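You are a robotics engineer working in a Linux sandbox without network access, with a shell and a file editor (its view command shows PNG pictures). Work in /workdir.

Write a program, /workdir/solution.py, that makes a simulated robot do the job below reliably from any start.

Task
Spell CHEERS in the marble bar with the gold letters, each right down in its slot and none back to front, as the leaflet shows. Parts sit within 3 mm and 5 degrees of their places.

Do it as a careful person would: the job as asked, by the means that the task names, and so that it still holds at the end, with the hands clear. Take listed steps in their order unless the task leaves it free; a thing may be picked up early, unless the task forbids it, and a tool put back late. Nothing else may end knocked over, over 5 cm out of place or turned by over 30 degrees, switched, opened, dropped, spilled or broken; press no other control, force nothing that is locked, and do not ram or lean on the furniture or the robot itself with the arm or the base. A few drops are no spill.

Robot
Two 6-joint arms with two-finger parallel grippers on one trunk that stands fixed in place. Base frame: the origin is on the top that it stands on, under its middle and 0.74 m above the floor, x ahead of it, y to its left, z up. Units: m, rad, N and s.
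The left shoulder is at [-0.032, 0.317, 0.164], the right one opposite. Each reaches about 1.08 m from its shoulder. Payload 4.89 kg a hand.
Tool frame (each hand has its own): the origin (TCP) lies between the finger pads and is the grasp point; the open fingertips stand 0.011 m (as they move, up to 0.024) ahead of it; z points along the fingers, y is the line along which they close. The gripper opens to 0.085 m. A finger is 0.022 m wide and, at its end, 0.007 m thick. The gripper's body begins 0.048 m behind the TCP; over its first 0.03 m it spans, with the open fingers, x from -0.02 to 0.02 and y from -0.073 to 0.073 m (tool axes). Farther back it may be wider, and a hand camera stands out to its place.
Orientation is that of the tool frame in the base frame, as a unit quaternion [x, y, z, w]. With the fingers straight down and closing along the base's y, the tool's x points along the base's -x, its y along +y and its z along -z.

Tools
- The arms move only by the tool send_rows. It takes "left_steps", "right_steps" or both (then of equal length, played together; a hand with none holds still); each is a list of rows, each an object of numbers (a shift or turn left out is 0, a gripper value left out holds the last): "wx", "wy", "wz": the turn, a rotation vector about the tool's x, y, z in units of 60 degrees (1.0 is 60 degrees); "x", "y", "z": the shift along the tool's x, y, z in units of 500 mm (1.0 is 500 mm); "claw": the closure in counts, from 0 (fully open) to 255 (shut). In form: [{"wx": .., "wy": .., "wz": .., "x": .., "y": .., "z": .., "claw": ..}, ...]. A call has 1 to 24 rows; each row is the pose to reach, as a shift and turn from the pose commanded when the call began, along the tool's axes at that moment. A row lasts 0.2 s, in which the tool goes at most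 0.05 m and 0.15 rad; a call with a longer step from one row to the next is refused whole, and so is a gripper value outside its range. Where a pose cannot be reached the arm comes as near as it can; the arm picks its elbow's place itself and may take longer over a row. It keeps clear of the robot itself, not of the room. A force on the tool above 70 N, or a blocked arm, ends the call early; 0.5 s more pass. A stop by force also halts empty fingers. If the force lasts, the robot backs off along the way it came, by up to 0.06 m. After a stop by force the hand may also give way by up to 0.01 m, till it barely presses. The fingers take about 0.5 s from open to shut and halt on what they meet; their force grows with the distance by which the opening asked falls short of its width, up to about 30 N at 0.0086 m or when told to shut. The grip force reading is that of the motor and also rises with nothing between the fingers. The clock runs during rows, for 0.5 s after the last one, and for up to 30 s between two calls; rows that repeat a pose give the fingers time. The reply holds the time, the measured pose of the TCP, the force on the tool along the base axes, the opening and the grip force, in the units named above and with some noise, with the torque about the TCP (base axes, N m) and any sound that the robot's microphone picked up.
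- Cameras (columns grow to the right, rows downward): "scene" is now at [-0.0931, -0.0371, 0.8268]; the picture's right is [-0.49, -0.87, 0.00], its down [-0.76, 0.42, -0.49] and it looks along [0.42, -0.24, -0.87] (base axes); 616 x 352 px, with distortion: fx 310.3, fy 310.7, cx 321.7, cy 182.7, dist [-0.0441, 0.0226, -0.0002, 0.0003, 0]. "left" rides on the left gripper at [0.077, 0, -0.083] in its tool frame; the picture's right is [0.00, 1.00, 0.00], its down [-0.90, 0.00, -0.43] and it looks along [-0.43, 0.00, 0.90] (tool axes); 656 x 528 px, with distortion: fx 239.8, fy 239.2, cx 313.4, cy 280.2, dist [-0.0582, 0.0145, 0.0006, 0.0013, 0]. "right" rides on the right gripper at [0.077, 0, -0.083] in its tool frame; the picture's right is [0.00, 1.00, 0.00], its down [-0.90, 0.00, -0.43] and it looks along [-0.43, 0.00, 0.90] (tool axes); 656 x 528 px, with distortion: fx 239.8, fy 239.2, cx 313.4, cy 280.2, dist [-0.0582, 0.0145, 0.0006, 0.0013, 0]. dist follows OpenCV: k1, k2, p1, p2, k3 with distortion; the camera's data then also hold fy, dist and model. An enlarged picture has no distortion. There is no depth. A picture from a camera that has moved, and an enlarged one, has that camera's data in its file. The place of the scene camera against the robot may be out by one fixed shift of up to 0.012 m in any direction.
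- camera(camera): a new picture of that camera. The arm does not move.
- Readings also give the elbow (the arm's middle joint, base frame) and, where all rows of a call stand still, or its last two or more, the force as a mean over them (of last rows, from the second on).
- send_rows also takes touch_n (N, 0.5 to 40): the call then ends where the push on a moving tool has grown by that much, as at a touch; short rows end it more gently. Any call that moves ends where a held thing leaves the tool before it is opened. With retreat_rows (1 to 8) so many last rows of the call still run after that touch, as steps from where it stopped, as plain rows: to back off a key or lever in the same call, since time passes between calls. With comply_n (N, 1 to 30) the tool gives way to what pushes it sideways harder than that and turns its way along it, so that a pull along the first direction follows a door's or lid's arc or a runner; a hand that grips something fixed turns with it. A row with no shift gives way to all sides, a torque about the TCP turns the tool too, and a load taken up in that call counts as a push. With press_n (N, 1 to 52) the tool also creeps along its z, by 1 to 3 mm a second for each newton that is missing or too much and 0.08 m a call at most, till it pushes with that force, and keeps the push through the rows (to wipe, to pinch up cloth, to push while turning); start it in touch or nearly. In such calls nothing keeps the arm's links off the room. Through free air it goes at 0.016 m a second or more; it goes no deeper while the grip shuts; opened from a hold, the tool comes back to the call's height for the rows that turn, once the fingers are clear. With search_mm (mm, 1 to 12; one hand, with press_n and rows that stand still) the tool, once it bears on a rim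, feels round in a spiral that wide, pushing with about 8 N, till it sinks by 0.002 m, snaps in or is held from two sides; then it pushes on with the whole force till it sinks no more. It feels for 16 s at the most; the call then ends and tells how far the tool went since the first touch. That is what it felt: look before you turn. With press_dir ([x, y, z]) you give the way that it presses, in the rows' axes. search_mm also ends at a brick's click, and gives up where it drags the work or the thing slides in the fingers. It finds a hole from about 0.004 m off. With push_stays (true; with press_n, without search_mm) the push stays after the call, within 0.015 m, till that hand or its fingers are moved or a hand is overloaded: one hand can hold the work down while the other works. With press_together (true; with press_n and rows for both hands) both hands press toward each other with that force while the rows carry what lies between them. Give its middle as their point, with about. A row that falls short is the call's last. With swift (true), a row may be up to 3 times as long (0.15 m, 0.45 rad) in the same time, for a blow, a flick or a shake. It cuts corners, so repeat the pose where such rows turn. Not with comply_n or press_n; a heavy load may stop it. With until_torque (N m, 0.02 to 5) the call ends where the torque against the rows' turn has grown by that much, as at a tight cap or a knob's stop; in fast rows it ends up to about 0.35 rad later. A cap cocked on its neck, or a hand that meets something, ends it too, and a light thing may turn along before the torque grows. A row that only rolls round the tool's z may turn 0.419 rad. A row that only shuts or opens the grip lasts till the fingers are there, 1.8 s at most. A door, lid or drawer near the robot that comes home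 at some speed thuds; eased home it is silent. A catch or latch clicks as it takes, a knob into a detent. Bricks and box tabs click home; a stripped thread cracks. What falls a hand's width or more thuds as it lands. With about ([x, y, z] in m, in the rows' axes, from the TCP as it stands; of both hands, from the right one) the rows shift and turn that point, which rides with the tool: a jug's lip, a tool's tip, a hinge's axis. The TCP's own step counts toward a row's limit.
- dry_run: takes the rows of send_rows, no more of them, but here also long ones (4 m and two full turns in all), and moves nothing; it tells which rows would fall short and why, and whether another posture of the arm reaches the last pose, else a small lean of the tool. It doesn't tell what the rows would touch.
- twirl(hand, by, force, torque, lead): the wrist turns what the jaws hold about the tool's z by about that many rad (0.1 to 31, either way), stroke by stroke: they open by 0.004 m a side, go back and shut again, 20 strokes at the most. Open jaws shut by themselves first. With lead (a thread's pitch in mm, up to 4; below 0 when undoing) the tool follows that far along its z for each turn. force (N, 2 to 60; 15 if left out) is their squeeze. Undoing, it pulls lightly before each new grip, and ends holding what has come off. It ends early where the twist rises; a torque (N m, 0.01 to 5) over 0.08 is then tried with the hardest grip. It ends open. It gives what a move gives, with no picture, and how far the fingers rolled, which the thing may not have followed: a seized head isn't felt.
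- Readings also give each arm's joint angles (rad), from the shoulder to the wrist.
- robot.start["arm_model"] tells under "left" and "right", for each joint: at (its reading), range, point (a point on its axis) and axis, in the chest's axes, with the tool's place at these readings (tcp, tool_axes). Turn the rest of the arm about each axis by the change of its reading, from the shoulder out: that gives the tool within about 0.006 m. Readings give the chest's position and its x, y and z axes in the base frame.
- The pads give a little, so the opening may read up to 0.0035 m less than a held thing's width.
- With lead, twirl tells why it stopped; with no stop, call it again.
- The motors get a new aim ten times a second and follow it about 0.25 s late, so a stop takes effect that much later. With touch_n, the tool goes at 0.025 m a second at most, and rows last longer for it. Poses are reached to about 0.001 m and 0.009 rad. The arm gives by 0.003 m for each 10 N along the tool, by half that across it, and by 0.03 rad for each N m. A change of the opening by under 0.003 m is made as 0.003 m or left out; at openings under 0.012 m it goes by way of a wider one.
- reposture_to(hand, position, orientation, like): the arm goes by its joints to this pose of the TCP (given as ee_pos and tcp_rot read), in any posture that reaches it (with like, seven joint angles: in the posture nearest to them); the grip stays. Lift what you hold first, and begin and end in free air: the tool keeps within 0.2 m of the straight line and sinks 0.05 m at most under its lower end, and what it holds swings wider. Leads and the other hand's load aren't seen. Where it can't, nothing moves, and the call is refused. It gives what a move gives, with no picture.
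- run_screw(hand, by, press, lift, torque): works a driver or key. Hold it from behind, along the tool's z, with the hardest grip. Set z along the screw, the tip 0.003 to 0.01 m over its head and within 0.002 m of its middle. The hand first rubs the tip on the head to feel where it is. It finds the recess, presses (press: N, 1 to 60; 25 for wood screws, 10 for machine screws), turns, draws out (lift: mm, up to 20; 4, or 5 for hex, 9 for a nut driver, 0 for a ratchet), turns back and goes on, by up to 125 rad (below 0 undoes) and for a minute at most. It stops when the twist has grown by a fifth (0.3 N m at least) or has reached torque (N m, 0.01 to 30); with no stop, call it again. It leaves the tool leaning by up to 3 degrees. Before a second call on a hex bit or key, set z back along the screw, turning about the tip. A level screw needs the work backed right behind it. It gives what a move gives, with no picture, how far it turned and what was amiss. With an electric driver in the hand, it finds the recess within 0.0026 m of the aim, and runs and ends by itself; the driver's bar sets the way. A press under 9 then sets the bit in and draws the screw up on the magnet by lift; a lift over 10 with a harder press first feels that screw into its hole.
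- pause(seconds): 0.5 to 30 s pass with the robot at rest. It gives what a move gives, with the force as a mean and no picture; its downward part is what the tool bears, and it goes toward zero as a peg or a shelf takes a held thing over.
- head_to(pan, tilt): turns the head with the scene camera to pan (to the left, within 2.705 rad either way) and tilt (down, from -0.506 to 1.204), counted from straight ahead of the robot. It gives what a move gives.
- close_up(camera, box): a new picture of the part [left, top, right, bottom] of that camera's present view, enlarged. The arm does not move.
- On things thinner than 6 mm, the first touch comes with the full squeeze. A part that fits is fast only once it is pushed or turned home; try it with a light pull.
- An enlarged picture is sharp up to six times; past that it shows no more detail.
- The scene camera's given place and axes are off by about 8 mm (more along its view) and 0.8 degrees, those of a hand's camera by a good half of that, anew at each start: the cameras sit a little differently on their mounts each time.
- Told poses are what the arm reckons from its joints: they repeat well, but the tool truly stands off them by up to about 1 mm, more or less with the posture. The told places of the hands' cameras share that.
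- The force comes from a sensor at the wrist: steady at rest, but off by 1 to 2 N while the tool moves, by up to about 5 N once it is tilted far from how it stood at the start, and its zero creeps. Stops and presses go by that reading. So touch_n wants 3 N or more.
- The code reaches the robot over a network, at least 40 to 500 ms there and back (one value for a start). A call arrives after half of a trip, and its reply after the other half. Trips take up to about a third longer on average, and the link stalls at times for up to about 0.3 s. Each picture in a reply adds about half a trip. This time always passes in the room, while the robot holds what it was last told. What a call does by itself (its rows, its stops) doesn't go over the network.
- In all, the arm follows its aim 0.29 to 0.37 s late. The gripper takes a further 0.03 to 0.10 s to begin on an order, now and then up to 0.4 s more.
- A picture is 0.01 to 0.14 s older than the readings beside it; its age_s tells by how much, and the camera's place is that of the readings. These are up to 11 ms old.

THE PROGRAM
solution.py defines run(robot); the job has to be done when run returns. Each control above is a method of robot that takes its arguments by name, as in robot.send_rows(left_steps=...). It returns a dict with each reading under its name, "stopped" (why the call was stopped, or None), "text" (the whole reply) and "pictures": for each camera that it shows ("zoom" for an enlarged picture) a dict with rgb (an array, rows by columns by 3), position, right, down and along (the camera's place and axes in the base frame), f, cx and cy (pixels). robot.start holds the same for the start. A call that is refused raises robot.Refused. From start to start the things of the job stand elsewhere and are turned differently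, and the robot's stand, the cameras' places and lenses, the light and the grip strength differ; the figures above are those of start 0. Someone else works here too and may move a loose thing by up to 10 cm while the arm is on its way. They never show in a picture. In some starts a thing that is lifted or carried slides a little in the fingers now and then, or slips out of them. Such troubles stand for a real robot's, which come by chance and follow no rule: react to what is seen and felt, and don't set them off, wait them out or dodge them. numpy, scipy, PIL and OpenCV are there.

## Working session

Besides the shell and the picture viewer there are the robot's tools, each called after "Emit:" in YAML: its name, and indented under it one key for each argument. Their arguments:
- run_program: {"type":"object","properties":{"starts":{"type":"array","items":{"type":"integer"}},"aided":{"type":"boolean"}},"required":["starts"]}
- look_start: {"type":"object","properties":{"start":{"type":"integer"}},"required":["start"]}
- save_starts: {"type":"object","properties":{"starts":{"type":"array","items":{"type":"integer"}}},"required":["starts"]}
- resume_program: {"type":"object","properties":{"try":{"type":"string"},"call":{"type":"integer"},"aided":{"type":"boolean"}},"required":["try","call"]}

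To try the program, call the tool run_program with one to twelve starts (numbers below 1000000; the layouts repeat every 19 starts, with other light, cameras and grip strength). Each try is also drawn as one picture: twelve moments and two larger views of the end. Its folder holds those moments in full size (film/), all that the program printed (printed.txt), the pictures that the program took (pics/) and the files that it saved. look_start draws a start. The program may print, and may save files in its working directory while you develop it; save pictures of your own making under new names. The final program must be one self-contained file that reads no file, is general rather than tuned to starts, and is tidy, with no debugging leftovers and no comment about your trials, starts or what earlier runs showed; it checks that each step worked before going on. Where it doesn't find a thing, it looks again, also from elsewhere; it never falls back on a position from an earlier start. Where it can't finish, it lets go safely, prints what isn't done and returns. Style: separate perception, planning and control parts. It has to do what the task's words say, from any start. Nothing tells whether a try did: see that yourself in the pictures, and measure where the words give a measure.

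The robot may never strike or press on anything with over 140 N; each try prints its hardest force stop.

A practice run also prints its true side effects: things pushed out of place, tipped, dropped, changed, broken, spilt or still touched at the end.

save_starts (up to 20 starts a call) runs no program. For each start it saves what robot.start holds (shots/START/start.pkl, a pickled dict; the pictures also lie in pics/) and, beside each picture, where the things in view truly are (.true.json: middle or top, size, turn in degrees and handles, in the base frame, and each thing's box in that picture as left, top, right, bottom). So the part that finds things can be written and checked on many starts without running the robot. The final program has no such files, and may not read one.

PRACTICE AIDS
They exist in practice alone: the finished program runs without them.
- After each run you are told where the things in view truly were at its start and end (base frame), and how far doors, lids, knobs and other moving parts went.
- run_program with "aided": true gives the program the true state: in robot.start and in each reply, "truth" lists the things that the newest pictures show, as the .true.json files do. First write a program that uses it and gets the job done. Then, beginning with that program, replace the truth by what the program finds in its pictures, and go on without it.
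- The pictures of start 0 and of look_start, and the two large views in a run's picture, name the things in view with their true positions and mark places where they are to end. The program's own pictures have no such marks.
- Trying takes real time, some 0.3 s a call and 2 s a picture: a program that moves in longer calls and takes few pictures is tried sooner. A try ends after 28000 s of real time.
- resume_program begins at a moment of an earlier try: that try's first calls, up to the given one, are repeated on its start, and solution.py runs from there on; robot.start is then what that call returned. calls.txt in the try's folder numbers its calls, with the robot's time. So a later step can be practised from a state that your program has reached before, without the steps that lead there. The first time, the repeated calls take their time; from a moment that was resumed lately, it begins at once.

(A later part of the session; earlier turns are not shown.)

View /workdir/m1.png

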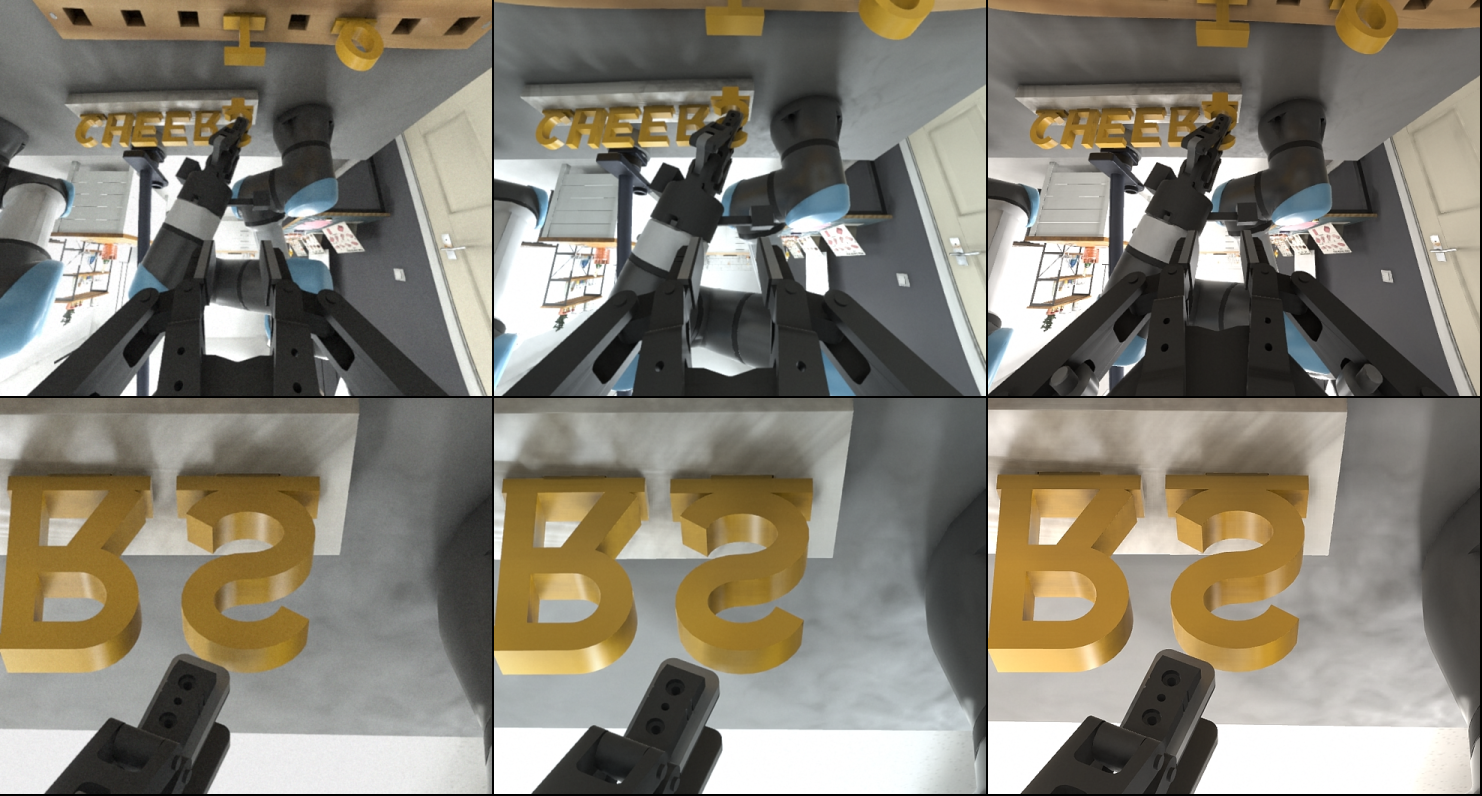

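View /workdir/runs/041_start1026/film.png

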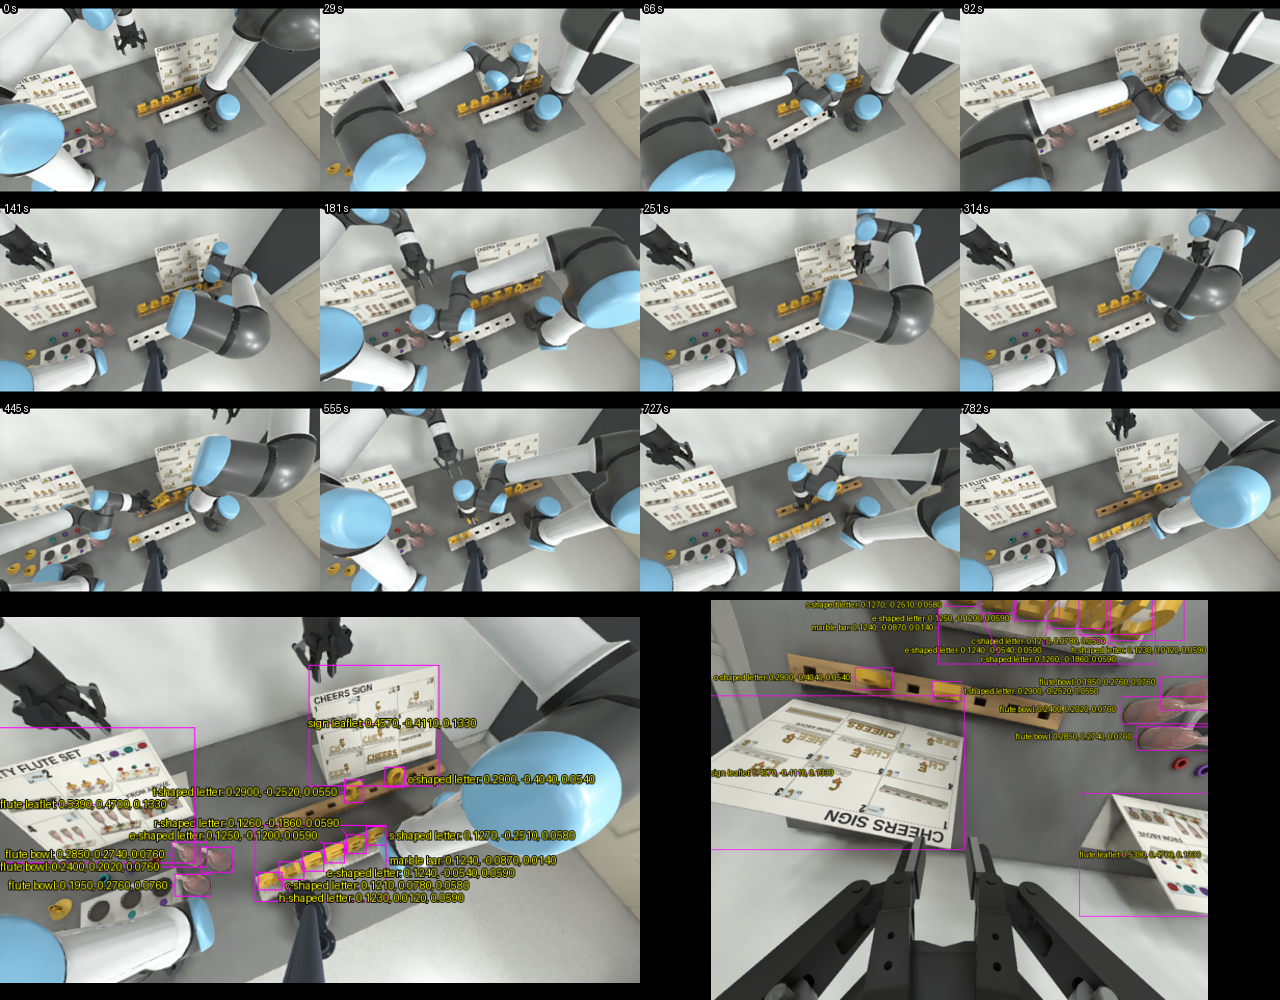

